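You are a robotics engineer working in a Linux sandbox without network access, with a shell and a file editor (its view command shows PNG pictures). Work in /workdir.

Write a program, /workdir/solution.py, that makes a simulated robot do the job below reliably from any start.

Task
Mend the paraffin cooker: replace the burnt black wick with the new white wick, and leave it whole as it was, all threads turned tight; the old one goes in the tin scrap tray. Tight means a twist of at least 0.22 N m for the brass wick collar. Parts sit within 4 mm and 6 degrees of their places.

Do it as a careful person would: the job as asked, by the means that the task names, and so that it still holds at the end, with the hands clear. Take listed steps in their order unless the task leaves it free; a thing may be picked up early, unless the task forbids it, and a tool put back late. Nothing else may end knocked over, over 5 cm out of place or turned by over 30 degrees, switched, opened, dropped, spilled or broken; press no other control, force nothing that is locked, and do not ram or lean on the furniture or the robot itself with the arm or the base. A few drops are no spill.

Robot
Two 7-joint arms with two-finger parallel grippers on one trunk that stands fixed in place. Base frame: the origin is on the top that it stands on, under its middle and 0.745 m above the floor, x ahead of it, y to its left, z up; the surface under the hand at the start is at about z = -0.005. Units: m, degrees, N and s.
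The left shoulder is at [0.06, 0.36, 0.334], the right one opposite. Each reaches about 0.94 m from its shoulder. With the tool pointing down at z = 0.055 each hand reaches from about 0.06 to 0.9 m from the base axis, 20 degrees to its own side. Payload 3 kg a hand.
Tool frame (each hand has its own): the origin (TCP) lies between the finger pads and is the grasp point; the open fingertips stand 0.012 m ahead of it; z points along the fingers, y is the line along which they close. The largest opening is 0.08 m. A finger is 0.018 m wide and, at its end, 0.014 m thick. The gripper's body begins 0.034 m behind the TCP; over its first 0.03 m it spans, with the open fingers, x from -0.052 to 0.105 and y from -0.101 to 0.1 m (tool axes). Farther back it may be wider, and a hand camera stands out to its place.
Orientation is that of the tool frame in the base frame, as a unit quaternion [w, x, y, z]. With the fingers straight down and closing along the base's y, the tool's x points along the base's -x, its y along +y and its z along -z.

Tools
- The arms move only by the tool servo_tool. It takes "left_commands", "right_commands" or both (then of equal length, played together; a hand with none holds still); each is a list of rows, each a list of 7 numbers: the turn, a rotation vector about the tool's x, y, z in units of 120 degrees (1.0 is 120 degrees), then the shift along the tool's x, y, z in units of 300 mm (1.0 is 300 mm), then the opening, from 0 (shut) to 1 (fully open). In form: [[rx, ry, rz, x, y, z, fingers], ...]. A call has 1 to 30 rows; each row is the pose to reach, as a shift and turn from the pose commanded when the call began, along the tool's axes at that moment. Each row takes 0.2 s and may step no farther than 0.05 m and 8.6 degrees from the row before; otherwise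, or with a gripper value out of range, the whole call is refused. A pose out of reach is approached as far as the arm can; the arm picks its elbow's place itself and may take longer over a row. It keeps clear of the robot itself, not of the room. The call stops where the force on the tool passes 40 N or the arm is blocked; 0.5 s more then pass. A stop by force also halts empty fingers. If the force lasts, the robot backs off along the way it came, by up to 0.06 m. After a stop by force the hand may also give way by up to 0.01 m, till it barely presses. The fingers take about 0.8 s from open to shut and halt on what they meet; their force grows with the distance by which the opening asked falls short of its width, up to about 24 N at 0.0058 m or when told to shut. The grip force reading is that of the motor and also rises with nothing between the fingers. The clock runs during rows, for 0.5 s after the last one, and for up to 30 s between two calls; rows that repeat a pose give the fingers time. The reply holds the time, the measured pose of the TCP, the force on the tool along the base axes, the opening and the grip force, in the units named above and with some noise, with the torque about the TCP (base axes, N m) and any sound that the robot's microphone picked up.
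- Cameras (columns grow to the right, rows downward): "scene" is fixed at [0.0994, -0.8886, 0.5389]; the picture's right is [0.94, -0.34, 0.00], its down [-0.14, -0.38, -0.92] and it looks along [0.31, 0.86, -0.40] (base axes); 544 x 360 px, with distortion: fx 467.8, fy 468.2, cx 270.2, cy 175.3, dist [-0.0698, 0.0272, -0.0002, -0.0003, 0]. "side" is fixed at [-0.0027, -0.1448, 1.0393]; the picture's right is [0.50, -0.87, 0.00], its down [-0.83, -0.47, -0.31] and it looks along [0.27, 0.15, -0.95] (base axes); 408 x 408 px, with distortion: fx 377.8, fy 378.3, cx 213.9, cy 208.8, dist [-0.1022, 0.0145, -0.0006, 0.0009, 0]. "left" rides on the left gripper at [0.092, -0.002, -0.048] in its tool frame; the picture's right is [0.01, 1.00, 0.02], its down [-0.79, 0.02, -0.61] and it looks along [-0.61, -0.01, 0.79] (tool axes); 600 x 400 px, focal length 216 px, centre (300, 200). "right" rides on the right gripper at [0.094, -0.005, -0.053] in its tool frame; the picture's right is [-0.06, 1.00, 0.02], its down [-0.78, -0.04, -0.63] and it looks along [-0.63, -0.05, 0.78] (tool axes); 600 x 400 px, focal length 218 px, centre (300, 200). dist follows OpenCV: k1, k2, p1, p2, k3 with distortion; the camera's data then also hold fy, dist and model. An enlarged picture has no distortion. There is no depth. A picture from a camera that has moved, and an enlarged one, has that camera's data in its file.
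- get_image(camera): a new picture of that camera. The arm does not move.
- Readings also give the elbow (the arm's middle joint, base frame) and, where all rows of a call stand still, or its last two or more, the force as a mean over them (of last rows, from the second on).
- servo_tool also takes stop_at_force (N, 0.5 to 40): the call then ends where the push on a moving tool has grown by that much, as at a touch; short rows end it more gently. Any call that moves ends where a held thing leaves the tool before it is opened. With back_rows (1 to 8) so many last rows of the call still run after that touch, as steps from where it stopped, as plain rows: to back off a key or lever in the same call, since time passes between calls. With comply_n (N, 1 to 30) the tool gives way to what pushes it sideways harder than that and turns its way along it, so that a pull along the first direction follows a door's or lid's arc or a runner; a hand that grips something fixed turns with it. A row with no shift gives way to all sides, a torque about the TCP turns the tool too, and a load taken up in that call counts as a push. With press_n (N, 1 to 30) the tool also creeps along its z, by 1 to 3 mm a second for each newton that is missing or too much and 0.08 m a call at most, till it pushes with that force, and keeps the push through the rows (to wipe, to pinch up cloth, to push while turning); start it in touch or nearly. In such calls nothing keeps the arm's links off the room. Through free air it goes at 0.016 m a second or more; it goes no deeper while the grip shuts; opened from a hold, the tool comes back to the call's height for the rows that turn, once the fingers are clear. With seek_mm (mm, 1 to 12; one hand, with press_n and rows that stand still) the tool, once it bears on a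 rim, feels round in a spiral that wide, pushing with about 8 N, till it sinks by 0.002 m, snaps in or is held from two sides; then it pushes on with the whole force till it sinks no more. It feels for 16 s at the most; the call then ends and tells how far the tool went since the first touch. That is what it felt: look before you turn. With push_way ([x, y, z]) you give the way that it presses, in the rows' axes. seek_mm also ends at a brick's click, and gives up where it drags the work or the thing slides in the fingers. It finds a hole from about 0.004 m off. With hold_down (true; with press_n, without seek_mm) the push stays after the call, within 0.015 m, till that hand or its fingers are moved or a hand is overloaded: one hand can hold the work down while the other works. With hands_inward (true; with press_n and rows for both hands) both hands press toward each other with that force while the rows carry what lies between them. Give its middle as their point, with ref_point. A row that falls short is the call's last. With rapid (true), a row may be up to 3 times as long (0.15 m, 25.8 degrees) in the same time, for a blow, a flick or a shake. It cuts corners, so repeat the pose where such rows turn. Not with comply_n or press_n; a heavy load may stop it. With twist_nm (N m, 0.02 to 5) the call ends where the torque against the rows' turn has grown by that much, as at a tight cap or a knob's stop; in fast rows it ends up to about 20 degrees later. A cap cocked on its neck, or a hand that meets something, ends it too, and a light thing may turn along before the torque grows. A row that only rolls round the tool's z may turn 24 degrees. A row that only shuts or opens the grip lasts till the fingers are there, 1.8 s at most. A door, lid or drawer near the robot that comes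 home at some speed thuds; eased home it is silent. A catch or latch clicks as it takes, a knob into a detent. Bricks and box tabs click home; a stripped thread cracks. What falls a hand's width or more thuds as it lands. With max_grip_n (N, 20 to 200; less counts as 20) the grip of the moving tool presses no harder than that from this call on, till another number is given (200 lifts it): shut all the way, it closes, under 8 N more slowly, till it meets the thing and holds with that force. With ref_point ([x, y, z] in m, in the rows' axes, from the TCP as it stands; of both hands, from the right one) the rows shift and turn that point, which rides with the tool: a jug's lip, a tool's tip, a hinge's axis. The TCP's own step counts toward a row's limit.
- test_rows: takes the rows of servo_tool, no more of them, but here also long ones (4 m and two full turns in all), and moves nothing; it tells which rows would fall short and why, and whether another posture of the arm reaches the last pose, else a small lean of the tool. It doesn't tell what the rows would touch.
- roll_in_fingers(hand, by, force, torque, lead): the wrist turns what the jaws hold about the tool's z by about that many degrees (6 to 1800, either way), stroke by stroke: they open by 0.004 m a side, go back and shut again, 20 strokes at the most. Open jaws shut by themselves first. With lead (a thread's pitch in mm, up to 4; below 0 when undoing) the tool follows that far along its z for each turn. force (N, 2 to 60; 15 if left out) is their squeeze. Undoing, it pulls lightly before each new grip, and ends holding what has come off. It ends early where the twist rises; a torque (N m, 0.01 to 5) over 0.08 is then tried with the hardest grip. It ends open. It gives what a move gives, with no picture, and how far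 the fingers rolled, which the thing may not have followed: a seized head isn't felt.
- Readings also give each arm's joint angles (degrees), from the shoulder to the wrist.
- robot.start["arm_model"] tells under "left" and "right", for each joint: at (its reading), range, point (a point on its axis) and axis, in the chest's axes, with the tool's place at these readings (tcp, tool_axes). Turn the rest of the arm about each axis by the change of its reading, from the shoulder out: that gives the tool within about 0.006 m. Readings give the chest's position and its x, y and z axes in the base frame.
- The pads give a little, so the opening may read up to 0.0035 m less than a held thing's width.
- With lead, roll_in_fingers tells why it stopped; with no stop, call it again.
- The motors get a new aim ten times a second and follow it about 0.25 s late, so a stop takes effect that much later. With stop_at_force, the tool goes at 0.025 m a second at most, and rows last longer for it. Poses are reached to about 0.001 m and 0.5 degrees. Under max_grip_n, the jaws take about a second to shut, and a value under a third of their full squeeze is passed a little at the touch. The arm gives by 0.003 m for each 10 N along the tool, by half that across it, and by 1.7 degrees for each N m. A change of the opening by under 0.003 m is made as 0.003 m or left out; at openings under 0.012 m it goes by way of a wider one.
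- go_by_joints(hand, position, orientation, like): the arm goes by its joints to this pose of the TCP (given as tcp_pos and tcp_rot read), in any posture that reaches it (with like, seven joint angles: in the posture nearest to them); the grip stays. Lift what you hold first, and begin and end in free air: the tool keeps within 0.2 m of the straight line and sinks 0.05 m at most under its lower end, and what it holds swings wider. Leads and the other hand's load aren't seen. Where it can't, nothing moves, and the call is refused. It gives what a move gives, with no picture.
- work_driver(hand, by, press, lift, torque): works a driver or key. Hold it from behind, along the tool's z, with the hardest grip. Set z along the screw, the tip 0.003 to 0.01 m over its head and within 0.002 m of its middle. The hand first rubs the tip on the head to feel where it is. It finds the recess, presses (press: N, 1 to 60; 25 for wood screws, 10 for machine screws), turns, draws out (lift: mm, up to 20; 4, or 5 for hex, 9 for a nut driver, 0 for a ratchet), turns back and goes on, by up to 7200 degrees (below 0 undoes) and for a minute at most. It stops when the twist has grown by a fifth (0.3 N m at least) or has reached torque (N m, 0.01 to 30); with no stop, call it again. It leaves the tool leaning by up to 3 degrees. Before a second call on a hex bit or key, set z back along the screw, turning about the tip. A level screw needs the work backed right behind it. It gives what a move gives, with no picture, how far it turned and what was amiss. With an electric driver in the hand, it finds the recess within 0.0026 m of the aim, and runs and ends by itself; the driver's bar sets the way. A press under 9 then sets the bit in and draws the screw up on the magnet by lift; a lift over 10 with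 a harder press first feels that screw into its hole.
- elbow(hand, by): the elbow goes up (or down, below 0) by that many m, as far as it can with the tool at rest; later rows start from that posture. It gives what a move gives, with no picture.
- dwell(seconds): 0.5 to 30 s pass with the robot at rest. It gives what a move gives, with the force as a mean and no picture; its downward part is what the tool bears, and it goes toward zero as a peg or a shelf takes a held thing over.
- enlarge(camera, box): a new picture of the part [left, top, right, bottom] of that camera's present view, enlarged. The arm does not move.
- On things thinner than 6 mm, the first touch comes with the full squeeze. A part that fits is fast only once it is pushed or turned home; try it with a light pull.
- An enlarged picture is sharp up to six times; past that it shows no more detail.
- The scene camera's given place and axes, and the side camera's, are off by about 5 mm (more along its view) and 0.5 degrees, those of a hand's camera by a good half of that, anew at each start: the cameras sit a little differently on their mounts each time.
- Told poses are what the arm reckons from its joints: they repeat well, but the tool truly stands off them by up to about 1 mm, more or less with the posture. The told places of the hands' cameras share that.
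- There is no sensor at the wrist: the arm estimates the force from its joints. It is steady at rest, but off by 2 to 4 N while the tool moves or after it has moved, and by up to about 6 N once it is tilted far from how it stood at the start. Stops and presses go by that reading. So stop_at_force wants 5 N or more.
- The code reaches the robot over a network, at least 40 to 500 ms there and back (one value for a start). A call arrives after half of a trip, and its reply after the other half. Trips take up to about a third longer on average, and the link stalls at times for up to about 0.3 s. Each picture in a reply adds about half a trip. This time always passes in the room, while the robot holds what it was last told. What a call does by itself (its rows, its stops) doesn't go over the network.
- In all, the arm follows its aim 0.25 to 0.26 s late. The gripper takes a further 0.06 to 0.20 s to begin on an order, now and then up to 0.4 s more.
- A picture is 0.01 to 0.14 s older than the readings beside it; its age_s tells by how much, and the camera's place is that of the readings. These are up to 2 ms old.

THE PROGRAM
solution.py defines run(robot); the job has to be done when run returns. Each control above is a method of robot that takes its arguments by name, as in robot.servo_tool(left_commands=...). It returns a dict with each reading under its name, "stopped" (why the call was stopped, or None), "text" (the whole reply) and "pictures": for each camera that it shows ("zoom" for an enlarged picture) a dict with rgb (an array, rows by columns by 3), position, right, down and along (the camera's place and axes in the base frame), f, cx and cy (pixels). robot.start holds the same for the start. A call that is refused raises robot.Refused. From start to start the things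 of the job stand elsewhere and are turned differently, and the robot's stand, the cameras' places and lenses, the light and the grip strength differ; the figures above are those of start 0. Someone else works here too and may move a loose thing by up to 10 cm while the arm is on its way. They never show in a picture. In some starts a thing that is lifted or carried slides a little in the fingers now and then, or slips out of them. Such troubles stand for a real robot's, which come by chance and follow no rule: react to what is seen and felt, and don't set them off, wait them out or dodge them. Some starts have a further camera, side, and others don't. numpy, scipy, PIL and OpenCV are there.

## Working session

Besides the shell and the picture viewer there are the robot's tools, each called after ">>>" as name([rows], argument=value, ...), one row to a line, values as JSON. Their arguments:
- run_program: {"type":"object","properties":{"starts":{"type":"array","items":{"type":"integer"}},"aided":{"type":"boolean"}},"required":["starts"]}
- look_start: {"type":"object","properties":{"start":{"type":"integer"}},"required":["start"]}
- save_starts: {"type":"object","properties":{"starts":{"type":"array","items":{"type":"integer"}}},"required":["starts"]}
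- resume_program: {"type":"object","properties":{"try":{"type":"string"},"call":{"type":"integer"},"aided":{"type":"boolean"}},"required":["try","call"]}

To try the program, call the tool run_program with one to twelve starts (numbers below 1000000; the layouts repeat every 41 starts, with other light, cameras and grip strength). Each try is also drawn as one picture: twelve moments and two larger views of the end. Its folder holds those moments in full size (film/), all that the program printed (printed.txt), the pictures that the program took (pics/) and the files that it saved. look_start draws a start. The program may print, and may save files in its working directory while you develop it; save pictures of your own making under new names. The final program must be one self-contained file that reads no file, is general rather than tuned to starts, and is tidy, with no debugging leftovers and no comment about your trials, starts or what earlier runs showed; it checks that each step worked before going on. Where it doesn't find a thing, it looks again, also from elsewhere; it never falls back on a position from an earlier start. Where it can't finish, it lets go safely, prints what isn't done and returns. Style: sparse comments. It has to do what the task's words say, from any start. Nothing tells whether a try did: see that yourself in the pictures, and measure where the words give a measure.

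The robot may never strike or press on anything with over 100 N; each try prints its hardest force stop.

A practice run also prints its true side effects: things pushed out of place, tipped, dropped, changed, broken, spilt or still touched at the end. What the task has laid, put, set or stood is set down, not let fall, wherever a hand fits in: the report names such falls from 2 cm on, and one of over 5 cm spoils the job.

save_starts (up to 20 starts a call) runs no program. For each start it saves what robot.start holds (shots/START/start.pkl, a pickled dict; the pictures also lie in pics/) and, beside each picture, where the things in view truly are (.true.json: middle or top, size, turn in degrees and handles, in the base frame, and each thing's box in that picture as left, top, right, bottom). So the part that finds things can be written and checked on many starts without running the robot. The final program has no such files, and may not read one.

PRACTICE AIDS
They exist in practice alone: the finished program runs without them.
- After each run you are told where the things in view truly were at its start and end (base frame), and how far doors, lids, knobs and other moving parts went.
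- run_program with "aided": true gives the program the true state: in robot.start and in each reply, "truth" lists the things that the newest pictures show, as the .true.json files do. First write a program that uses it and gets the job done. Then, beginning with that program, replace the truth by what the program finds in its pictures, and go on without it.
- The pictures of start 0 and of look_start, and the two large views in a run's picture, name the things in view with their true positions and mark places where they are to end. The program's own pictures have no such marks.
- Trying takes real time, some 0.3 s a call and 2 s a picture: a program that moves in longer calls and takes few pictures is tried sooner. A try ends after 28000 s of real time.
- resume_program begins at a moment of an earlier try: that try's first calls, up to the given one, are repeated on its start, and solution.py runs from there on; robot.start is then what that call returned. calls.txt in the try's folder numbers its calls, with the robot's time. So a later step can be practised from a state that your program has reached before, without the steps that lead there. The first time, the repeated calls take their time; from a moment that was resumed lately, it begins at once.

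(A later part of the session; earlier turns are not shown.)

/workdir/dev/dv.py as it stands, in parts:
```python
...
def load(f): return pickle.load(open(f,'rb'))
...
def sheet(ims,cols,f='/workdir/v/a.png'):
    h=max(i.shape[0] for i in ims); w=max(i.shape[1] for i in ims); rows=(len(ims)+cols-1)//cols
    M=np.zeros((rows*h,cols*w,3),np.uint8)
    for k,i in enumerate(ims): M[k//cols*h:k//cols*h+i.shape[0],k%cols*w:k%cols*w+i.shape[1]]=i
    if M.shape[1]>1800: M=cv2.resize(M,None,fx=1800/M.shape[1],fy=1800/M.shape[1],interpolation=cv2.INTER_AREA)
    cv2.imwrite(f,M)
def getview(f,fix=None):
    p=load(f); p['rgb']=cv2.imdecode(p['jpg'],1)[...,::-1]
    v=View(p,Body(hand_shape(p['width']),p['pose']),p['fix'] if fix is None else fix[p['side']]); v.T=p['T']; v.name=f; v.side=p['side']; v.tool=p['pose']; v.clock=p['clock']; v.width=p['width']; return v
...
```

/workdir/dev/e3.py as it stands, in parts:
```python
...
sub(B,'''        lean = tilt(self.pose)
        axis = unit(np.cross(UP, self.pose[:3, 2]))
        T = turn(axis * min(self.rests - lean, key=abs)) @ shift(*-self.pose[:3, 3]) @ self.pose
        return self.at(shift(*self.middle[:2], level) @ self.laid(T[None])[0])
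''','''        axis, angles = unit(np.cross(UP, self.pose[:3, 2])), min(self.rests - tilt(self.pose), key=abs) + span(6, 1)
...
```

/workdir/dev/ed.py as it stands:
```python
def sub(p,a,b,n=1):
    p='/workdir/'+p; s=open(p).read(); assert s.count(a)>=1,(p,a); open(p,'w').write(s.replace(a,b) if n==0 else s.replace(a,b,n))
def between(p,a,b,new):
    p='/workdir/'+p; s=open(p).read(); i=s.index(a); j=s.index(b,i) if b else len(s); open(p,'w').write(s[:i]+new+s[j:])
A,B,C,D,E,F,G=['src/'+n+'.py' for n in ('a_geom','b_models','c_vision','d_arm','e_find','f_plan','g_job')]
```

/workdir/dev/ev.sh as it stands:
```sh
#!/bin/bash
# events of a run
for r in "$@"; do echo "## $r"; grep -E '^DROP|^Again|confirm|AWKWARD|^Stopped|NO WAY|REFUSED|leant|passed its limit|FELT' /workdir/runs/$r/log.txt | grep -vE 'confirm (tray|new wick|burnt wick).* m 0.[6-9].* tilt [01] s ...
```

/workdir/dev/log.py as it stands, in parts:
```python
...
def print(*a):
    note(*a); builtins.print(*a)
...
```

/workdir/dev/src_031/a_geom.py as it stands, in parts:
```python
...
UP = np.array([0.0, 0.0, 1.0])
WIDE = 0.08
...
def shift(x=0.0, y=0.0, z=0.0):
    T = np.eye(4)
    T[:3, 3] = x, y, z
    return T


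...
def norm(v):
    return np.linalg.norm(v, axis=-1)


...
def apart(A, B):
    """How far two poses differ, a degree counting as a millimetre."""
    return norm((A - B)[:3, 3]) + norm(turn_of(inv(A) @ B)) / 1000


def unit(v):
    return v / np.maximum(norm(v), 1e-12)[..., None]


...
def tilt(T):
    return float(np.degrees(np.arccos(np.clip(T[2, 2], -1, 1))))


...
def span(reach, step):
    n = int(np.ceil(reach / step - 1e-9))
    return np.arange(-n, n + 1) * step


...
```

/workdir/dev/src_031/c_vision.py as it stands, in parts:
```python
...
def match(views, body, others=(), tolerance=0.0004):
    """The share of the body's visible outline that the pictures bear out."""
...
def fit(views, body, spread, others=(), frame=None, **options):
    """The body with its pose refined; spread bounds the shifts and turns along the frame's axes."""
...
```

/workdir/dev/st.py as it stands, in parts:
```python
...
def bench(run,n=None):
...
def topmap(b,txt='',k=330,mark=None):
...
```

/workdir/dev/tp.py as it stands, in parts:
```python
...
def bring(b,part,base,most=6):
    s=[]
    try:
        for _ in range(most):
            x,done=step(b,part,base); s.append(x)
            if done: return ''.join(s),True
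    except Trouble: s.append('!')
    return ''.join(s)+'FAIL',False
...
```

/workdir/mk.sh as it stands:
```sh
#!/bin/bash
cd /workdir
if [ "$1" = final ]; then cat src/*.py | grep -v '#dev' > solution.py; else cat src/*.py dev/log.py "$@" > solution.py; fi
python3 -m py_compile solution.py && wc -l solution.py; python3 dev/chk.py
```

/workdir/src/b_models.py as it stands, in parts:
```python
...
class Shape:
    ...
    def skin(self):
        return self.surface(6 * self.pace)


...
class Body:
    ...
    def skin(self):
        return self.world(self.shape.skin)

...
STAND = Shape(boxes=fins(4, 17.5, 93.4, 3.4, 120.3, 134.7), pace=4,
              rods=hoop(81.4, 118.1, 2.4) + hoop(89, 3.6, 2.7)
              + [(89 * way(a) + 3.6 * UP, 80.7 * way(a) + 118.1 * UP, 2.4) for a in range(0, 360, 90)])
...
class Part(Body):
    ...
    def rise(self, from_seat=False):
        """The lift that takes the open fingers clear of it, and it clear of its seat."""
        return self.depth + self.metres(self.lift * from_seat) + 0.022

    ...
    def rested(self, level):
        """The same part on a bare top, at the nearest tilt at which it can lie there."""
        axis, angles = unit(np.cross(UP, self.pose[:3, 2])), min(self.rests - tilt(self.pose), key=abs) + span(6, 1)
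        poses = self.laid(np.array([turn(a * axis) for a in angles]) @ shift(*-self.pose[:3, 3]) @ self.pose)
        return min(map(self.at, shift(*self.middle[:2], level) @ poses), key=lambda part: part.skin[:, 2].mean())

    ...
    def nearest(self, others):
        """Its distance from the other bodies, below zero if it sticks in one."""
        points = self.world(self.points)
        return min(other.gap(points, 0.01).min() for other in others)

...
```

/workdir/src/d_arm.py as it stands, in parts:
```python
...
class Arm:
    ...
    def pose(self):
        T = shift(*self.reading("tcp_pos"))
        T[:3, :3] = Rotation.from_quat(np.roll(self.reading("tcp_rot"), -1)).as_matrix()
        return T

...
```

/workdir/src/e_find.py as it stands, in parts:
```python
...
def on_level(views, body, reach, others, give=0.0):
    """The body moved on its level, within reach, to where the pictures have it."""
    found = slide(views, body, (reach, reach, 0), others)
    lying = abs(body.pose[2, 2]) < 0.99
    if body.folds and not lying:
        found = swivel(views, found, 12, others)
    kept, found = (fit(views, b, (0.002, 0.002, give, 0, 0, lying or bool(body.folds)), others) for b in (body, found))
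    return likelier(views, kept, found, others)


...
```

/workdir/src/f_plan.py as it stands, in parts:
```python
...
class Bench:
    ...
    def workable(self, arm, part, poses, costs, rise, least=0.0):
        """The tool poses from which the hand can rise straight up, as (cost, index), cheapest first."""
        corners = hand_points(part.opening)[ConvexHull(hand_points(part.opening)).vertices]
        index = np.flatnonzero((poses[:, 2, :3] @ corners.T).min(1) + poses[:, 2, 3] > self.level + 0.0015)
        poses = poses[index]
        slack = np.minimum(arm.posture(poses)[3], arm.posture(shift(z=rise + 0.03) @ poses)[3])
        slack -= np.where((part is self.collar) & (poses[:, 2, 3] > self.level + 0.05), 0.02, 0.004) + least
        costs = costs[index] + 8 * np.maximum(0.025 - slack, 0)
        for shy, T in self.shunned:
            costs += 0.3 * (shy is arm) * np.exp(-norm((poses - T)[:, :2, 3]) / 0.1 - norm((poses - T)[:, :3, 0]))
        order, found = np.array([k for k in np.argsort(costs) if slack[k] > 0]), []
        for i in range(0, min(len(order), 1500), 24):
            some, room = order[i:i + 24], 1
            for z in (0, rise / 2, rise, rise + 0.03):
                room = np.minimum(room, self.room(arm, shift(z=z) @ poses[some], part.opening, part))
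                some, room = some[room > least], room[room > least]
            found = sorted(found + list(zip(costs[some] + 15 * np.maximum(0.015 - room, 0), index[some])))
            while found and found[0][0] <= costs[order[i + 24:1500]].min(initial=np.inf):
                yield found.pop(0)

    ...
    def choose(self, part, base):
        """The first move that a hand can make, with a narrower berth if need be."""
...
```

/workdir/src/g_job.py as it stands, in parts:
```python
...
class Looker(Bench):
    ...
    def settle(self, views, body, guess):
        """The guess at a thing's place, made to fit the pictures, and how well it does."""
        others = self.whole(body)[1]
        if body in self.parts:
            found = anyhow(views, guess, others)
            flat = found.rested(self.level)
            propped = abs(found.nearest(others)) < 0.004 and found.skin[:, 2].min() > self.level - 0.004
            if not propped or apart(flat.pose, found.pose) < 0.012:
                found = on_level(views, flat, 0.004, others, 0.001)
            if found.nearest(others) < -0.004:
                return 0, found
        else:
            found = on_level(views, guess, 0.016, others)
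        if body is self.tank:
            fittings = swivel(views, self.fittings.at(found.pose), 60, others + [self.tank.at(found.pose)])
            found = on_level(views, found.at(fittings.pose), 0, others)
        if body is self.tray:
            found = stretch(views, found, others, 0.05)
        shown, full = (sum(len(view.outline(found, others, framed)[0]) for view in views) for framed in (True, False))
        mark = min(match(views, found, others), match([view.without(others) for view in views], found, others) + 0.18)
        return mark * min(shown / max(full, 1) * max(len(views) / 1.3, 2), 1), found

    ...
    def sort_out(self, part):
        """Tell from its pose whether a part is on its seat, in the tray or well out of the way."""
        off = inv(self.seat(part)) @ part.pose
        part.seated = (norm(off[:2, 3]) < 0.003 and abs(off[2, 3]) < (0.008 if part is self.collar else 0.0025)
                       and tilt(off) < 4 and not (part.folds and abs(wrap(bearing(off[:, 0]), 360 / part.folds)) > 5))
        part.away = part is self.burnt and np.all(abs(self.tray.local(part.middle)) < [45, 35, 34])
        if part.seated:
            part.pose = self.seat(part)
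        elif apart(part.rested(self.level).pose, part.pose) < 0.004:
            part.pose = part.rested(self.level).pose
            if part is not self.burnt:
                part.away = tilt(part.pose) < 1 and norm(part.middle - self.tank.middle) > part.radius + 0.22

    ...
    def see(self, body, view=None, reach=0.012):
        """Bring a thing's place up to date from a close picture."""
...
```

View /workdir/v/a.png

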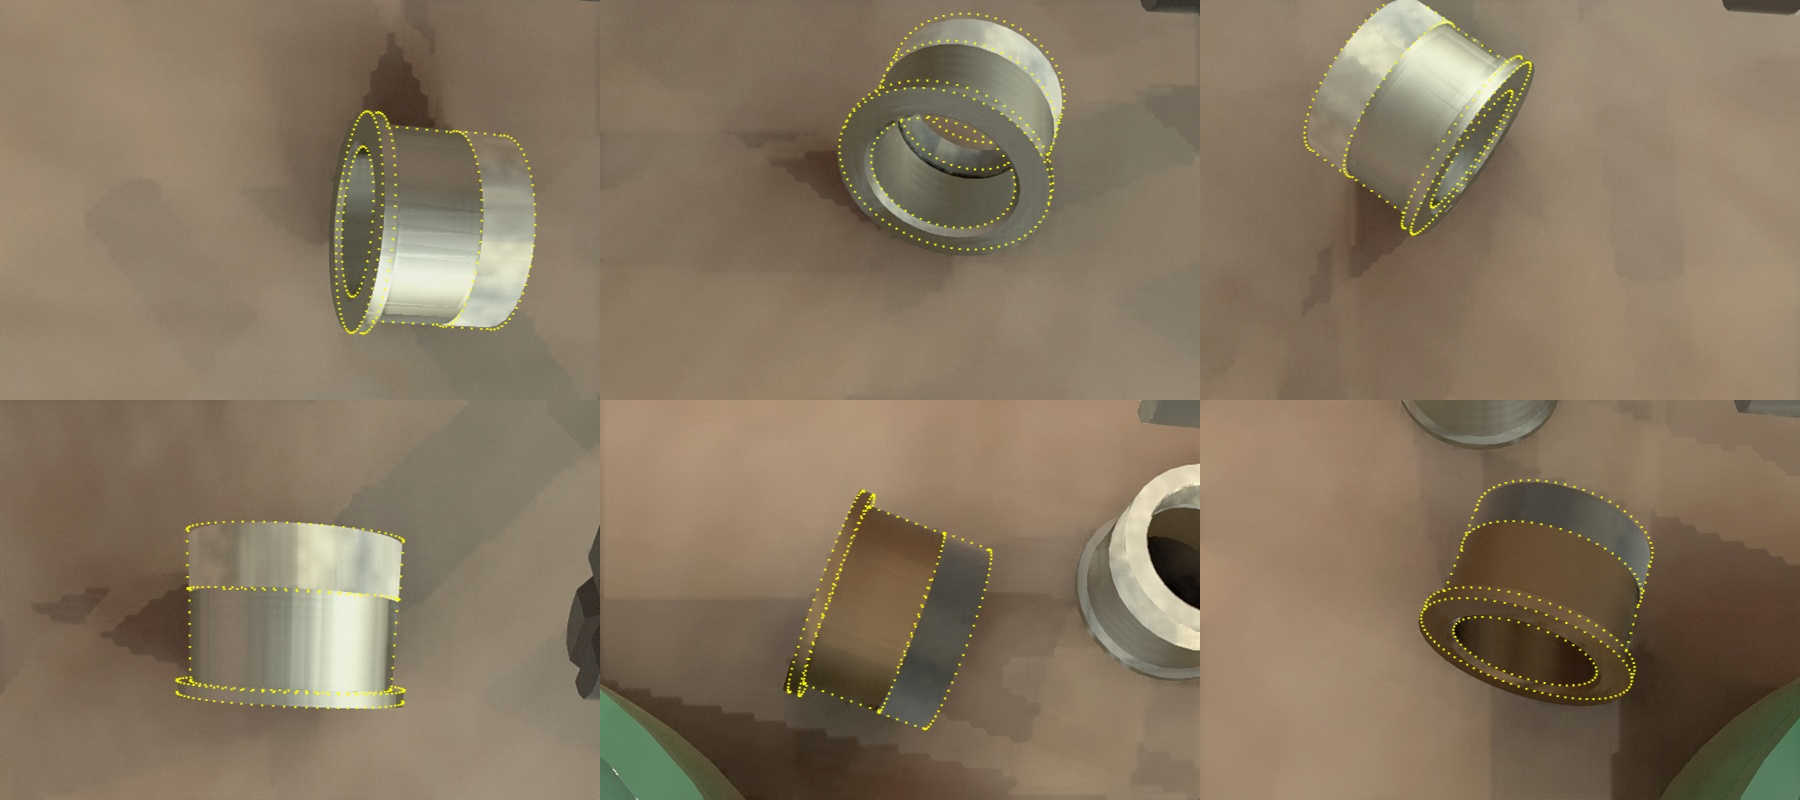

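```bash
cd /workdir/dev && cat > e10.py <<'EOF'
from ed import *
sub(B,'''        axis, angles = unit(np.cross(UP, self.pose[:3, 2])), min(self.rests - tilt(self.pose), key=abs) + span(6, 1)
''','''        axis = unit(np.cross(UP, self.pose[:3, 2]))
        angles = min(self.rests - tilt(self.pose), key=abs) + span(6 * (self.shape is STAND), 1)
''')
sub(E,'''    kept, found = (fit(views, b, (0.002, 0.002, give, 0, 0, lying or bool(body.folds)), others) for b in (body, found))
''','''    spread = 0.002, 0.002, give, *[2000 * give * lying] * 2, lying or bool(body.folds)
    kept, found = (fit(views, b, spread, others) for b in (body, found))
''')
sub(G,'''        elif apart(part.rested(self.level).pose, part.pose) < 0.004:
''','''        elif tilt(part.pose) < 4 and apart(part.rested(self.level).pose, part.pose) < 0.004:
''')
sub(G,'''part.away = tilt(part.pose) < 1 and norm''','''part.away = norm''')
EOF
python3 e10.py; cd ..; ./mk.sh; grep -A28 'confirm casing' runs/035_start142/log.txt | head -30 | cut -c1-190; grep -E 'search|confirm' runs/035_start137/log.txt | grep collar | head -8 | cut -c1-170; dev/ev.sh 035_start145 | tail -5; cd dev; cat > t16.py <<'EOF'
from st import *
R='/workdir/runs/035_start137/'
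print(load(R+'v073.pkl')['T']['brass wick collar'])
b=bench('035_start145'); c=bench('035_start138')
sheet([cv2.imread(R+'o%03d.jpg'%n) for n in (73,74,75)]+[cv2.imread('/workdir/runs/035_start142/o038.jpg'),topmap(b,mark=b.casing),cv2.imread('/workdir/runs/035_start138/o032.jpg')],3)
EOF
python3 t16.py
```

```text
2037 solution.py
  confirm casing [38, 39, 40] m 0.85 [ 201. -214.   78.] tilt 10 scale 0.97 err [-0.2 -0.5] z 4.8 yaw -0.6 tilt 9
== casing None right 42 [ 0.52  -0.625]  10 -> 0 122
     479.5 r n12 [ 228.2 -162.4  146.9] yaw 51.7 lean 8.3 46.3 F [14.2 -3.6 18.9] tz -0.28 w 78.0 0 el 0.00 sl 0.10 
     481.5 r n 6 [ 228.7 -179.6  151.9] yaw 31.6 lean 8.0 42.8 F [ 1.4  0.5 -0.1] tz -0.10 w 79.9 0 el 0.00 sl 0.09 
Again casing Again [] carry/take/approach/go/balk 482
== casing None right 42 [ 0.52  -0.625]  10 -> 0 124
     485.8 r n 6 [ 227.1 -162.9  146.7] yaw 51.5 lean 8.8 45.7 F [11.  -0.9 13. ] tz -0.16 w 78.5 0 el 0.00 sl 0.10 
     486.7 r n 1 [ 225.7 -162.7  145.6] yaw 51.8 lean 8.3 46.3 F [16.2  1.1 25.1] tz -0.39 w 78.0 0 el 0.00 sl 0.10 
  see v41 casing m 0.85 moved [-2.3  2.1] 0.52 err [0.5 0.5] z 4.8 yaw -1.1 tilt 9
     488.6 r n 1 [ 222.1 -163.   142.3] yaw 51.8 lean 9.5 46.5 F [ 5.1  4.  17.2] tz -0.18 w 21.4 0 el 0.00 sl 0.10 
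      ! stopped in row 4 (right hand): the force on the tool changed by as much as was asked
     490.2 r n 5 [ 222.5 -162.3  139.9] yaw 51.8 lean 9.2 46.3 F [2.1 0.8 1.4] tz -0.01 w 21.8 0 el 0.00 sl 0.10 stop_at_force=9
Again casing Again [] carry/take/approach/creep/balk 490
     491.1 r n 1 [ 222.8 -162.   140.3] yaw 51.7 lean 9.3 46.2 F [2.2 0.9 1.5] tz -0.02 w 21.8 0 el 0.00 sl 0.10 
     493.2 r n 7 [ 216.2 -157.2  194.5] yaw 51.7 lean 9.3 46.2 F [ 1.5 -0.4  0.3] tz -0.29 w 21.8 0 el 0.01 sl 0.10 
     494.8 r n 1 [ 216.3 -157.2  194.3] yaw 51.7 lean 9.3 46.2 F [ 1.5 -0.5  0.2] tz -0.30 w 79.9 0 el 0.01 sl 0.10 
== casing None right 42 [ 0.52  -0.625]  10 -> 0 127
     498.8 r n 4 [ 222.3 -160.4  148.2] yaw 52.5 lean 7.4 46.3 F [ 3.6 -0.1 22.9] tz 0.04 w 79.4 0 el 0.00 sl 0.10 
     500.3 r n 4 [ 213.4 -159.9  182. ] yaw 51.2 lean 11.5 45.9 F [ 0.9  0.5 -0.1] tz -0.14 w 79.9 0 el 0.01 sl 0.10 
Again casing Again [] carry/take/approach/go/balk 500
== casing None right 42 [ 0.52  -0.625]  10 -> 0 130
     504.4 r n 4 [ 222.7 -159.1  148.6] yaw 52.7 lean 7.4 46.4 F [ 2.3  1.2 26.4] tz 0.03 w 79.4 0 el 0.00 sl 0.10 
     505.8 r n 3 [ 211.6 -162.5  169.7] yaw 50.4 lean 13.5 45.6 F [ 0.7 -0.3  0. ] tz -0.08 w 79.9 0 el 0.00 sl 0.10 
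Again casing Again [] carry/take/approach/go/balk 506
== casing None right 49 [ 0.52  -0.625]  10 -> 0 132
     509.9 r n 4 [ 222.3 -160.9  147.6] yaw 52.2 lean 8.0 53.5 F [ 2.2 -0.6 21.7] tz 0.05 w 79.4 0 el 0.01 sl 0.10 
      ! stopped in row 2 (right hand): the force on the tool passed its limit at 45 N (the readings are from after the stop)
     511.3 r n 2 [ 222.4 -160.1  148.7] yaw 52.7 lean 7.2 53.9 F [ 2.2  0.9 11. ] tz -0.02 w 79.7 0 el 0.01 sl 0.10 
     512.5 r n 2 [ 222.2 -160.5  148.1] yaw 52.0 lean 8.4 53.3 F [ 2.9  0.5 20.1] tz -0.05 w 79.4 0 el 0.01 sl 0.10 
search collar [70] [(0.24, [290, 126, 10], 180), (0.18, [439, -59, 10], 0), (0.15, [454, -97, 10], 180)] 146
search collar [70] [(0.51, [326, -77, 29], 90), (0.38, [404, -111, 30], 90), (0.36, [415, -117, 29], 90)] 154
search collar [73] [(0, [326, -79, 10], 0), (0, [326, -78, 11], 0), (0, [326, -79, 10], 0)] 162
search collar [73] [(0.34, [331, -77, 30], 90), (0.34, [325, -77, 29], 90), (0.33, [325, -77, 29], 90)] 168
search collar [73] [(0, [326, -79, 10], 0), (0, [326, -78, 11], 0), (0, [326, -79, 10], 0)] 168
search collar [73] [(0.34, [327, -77, 29], 90), (0.34, [330, -77, 30], 90), (0.34, [325, -77, 29], 90)] 176
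  confirm collar [73, 74, 75] m -0.0 [326. -77.  29.] tilt 90 scale 1.09 err [ 1.2 -4.9] z 11.2 tilt 100
search collar [70] [(0.38, [404, -111, 30], 90), (0.36, [415, -117, 29], 90), (0.24, [290, 126, 10], 180)] 186
 confirm inner sleeve v123 m 0.88 [ 293 -541 27.] tilt 0 err [0.2 0 ] z 0.1 tilt 0
DROP casing [569 172 197.]
Again casing Lost [] lower/go/move/jaws/send 1970
 confirm casing v140 m 0.82 [692 194 32.] tilt 90 err [-0 0.4] z 5.6 yaw 0.1 tilt 90
Stopped: no hand can move the casing.
{'name': 'brass wick collar', 'centre': [0.325, -0.072, 0.029], 'size': [0.061, 0.061, 0.022], 'yaw': 160.0, 'tilt': 100, 'foot_top_z': [-0.012, 0.07], 'n': 73}
```

View /workdir/v/a.png

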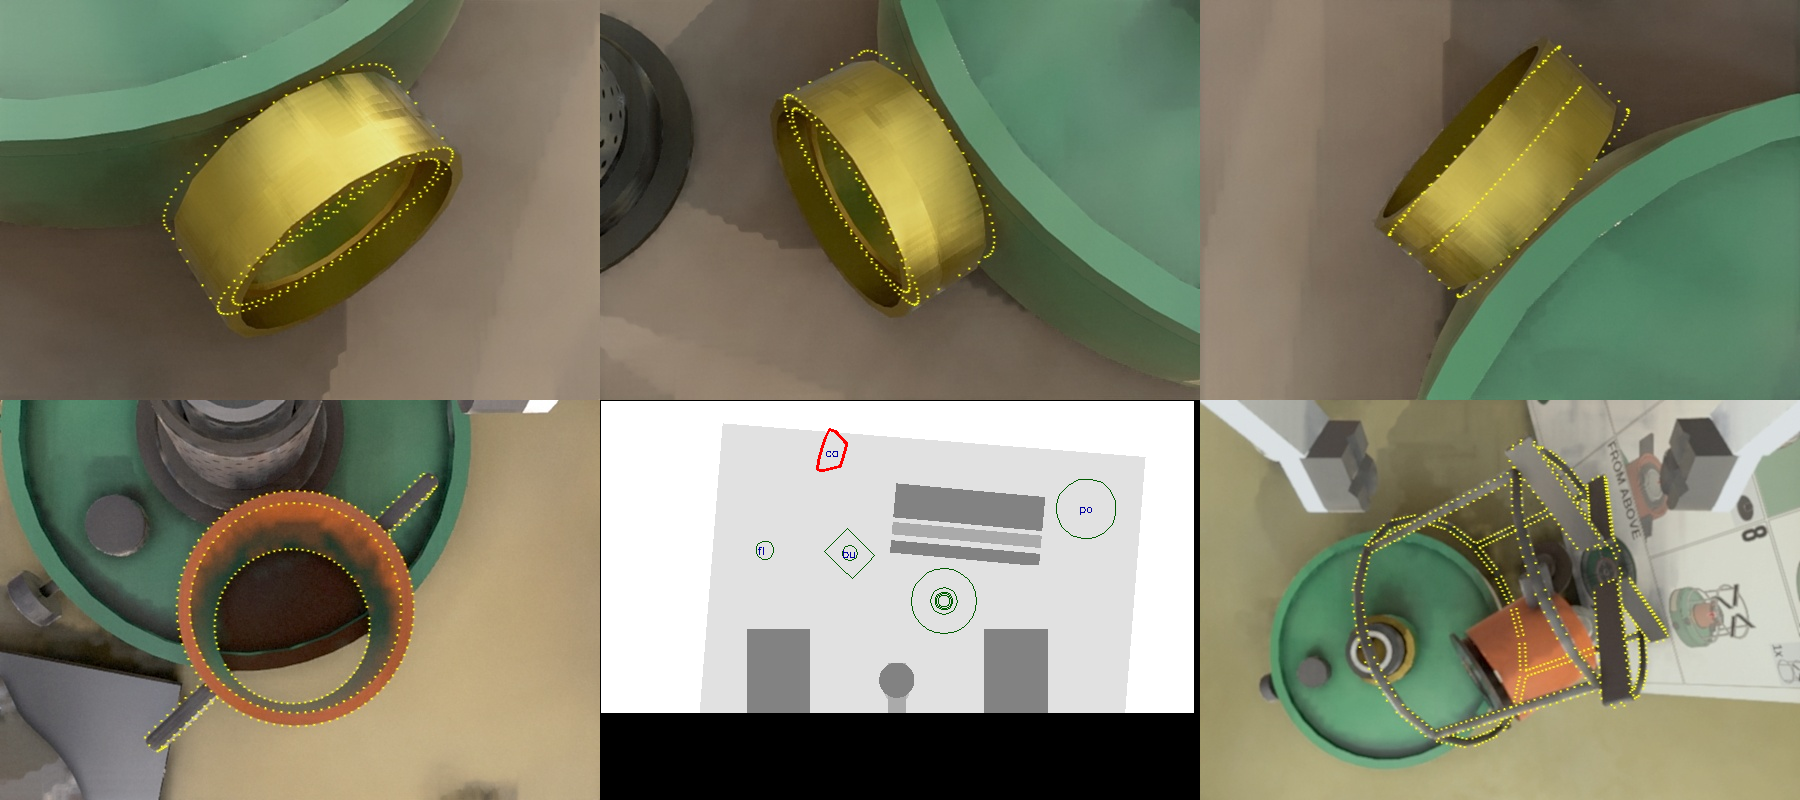

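```bash
cd /workdir/dev && cat > e11.py <<'EOF'
from ed import *
sub(G,'''            flat = found.rested(self.level)
            propped = abs(found.nearest(others)) < 0.004 and found.skin[:, 2].min() > self.level - 0.004
            if not propped or apart(flat.pose, found.pose) < 0.012:
                found = on_level(views, flat, 0.004, others, 0.001)
''','''            flat = on_level(views, found.rested(self.level), 0.004, others, 0.001)
            propped = abs(found.nearest(others)) < 0.004 and found.skin[:, 2].min() > self.level - 0.004
            if not propped or match(views, flat, others) > match(views, found, others) - 0.06:
                found = flat
''')
sub(F,'''        for shy, T in self.shunned:
            costs += 0.3 * (shy is arm) * np.exp(-norm((poses - T)[:, :2, 3]) / 0.1 - norm((poses - T)[:, :3, 0]))
        order, found = np.array([k for k in np.argsort(costs) if slack[k] > 0]), []
''','''        failures = sum((np.exp(-norm((poses - T)[:, :2, 3]) / 0.1 - norm((poses - T)[:, :3, 0]))
                        for shy, T in self.shunned if shy is arm), 0 * costs)
        costs += 0.3 * failures
        order = np.array([k for k in np.argsort(costs) if slack[k] > 0 and failures[k] < 5.5 - 3 * self.caution])
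        found = []
''')
sub(F,'''            for z in (0, rise / 2, rise, rise + 0.03):
                room = np.minimum(room, self.room(arm, shift(z=z) @ poses[some], part.opening, part))
''','''            for z, opening in [(z, part.opening) for z in (0, rise / 2, rise, rise + 0.03)] + [(part.rise(), WIDE)]:
                room = np.minimum(room, self.room(arm, shift(z=z) @ poses[some], opening, part))
''')
EOF
python3 e11.py; cd ..; ./mk.sh; cd dev; cat u4.py; export OMP_NUM_THREADS=1; cat > t17.py <<'EOF'
from tp import *
def searched(*a): pass
def seen(self,view,body,whole,found,mark,others): print('   see',round(mark,2))
for run,name,ns in (('035_start137','collar',(73,)),('035_start136','new wick',(100,112,118,160,189,173,219)),('035_start136','burnt wick',(73,)),('035_start140','flame spreader',(36,43)),('035_start140','inner sleeve',(102,)),('035_start137','inner sleeve',(42,)),('035_start145','outer sleeve',(42,))):
  for n in ns:
    b=bench(run,n+2); p=[p for p in b.parts if p.name==name][0]
    vs=[getview('/workdir/runs/%s/v%03d.pkl'%(run,k)) for k in range(n,n+3)]
    m,f=b.settle(vs,p,p); t=vs[0].T; print(run[9:],name,n,round(m,2),round(tilt(f.pose),1),np.round(f.middle*1000,1))
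    p.pose=f.pose
    if n in(100,160,73,36,43,102) and name!='collar':
        try: b.see(p,getview('/workdir/runs/%s/v%03d.pkl'%(run,n+3)))
        except Again: pass
    if name=='collar': print(bring(b,p,None))
b=bench('035_start142',41); m,t,arm,grip,goal=b.choose(b.casing,None); print(m.awkward,arm.side,180-tilt(grip))
EOF
python3 t17.py
```

```text
2039 solution.py
from ts import *
import re
for run in sys.argv[1:]:
  for l in open('/workdir/runs/%s/log.txt'%run):
    m=re.match(r'  confirm ([a-z ]+) \[([\d, ]+)\] m ([-\d.]+) \[(.*?)\]',l)
    if not m or float(m[3])>0.42: continue
    ns=eval('['+m[2]+']'); b=bench(run,ns[-1]); body=body_of(b,m[1]); vs=[getview('/workdir/runs/%s/v%03d.pkl'%(run,n)) for n in ns]
    near=np.array(m[4].split(),float)/1000; t=vs[-1].T.get(TRUE[m[1]]); c=np.array(t.get('centre') or t['top']); t0=time.time(); ys=[]
    for mark,g in b.search(vs,body,near,0.03):
        ys.append((round(mark,2),int(norm(g.middle-c)*1000),round(tilt(g.pose))))
        if mark>SURE: break
    print(run[9:],m[1],ns[0],'off',int(norm(near-c)*1000),t.get('tilt'),ys,'%.0fs'%(time.time()-t0),flush=True)
137 collar 73 0.85 100.0 [325.6 -72.4  29.2]
('L_50L_20', True)
136 new wick 100 0.2 0.0 [420.6 183.8  13.1]Traceback (most recent call last):
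  File "/workdir/dev/t17.py", line 11, in <module>
    try: b.see(p,getview('/workdir/runs/%s/v%03d.pkl'%(run,n+3)))
         ~~~~~^^^^^^^^^^^^^^^^^^^^^^^^^^^^^^^^^^^^^^^^^^^^^^^^^^^
  File "/workdir/src/g_job.py", line 213, in see
    seen(self, view, body, whole, found, mark, others)  #dev
    ^^^^
NameError: name 'seen' is not defined. Did you mean: 'sheet'?
```

```bash
cd /workdir && wc -l src/*.py && cat dev/t17.py && cat dev/dv.py && cat mk.sh
```

```text
  140 src/a_geom.py
  365 src/b_models.py
  219 src/c_vision.py
  203 src/d_arm.py
  169 src/e_find.py
  309 src/f_plan.py
  555 src/g_job.py
 1960 total
from tp import *
def searched(*a): pass
def seen(self,view,body,whole,found,mark,others): print('   see',round(mark,2))
for run,name,ns in (('035_start137','collar',(73,)),('035_start136','new wick',(100,112,118,160,189,173,219)),('035_start136','burnt wick',(73,)),('035_start140','flame spreader',(36,43)),('035_start140','inner sleeve',(102,)),('035_start137','inner sleeve',(42,)),('035_start145','outer sleeve',(42,))):
  for n in ns:
    b=bench(run,n+2); p=[p for p in b.parts if p.name==name][0]
    vs=[getview('/workdir/runs/%s/v%03d.pkl'%(run,k)) for k in range(n,n+3)]
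    m,f=b.settle(vs,p,p); t=vs[0].T; print(run[9:],name,n,round(m,2),round(tilt(f.pose),1),np.round(f.middle*1000,1))
    p.pose=f.pose
    if n in(100,160,73,36,43,102) and name!='collar':
        try: b.see(p,getview('/workdir/runs/%s/v%03d.pkl'%(run,n+3)))
        except Again: pass
    if name=='collar': print(bring(b,p,None))
b=bench('035_start142',41); m,t,arm,grip,goal=b.choose(b.casing,None); print(m.awkward,arm.side,180-tilt(grip))
import sys,pickle,glob,time
for f in sorted(glob.glob('/workdir/src/*.py')): exec(compile(open(f).read(),f,'exec'))
np.set_printoptions(precision=4,suppress=True,linewidth=180)
def load(f): return pickle.load(open(f,'rb'))
def oldview(f,fix,h='right'):
    p=load(f); r=p['reading']; q=r[h+'_tcp_rot']
    T=shift(*r[h+'_tcp_pos']); T[:3,:3]=Rotation.from_quat([*q[1:],q[0]]).as_matrix()
    v=View(p,Body(hand_shape(r[h+'_width']),T),fix); v.T=p['T']; v.name=f; return v
def draw(v,bodies,others=(),k=1.5,txt=''):
    im=(255*(v.rgb[...,::-1]/255.)**0.65).astype('u1'); im=cv2.resize(im,None,fx=k,fy=k,interpolation=cv2.INTER_CUBIC if k>1 else cv2.INTER_AREA)
    cols=[(0,255,255),(255,255,0),(255,0,255),(0,0,255),(0,255,0),(255,120,0),(255,255,255),(0,128,255)]
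    for i,b in enumerate(bodies):
        e,n=v.outline(b,[o for o in (*bodies,*others) if o is not b])
        for u in v.project(b.world(e[:,:3]))*k-0.5:
            cv2.circle(im,(int(u[0]*16),int(u[1]*16)),10,cols[i%8],-1,cv2.LINE_AA,4)
    im=np.ascontiguousarray(im[::-1,::-1]); cv2.putText(im,txt,(4,14),0,0.5,(0,255,255),1); return im
def sheet(ims,cols,f='/workdir/v/a.png'):
    h=max(i.shape[0] for i in ims); w=max(i.shape[1] for i in ims); rows=(len(ims)+cols-1)//cols
    M=np.zeros((rows*h,cols*w,3),np.uint8)
    for k,i in enumerate(ims): M[k//cols*h:k//cols*h+i.shape[0],k%cols*w:k%cols*w+i.shape[1]]=i
    if M.shape[1]>1800: M=cv2.resize(M,None,fx=1800/M.shape[1],fy=1800/M.shape[1],interpolation=cv2.INTER_AREA)
    cv2.imwrite(f,M)
def getview(f,fix=None):
    p=load(f); p['rgb']=cv2.imdecode(p['jpg'],1)[...,::-1]
    v=View(p,Body(hand_shape(p['width']),p['pose']),p['fix'] if fix is None else fix[p['side']]); v.T=p['T']; v.name=f; v.side=p['side']; v.tool=p['pose']; v.clock=p['clock']; v.width=p['width']; return v
def views_of(d,fix=None): return [getview(f,fix) for f in sorted(glob.glob('/workdir/runs/'+d+'/v*.pkl'))]
#!/bin/bash
cd /workdir
if [ "$1" = final ]; then cat src/*.py | grep -v '#dev' > solution.py; else cat src/*.py dev/log.py "$@" > solution.py; fi
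python3 -m py_compile solution.py && wc -l solution.py; python3 dev/chk.py
```

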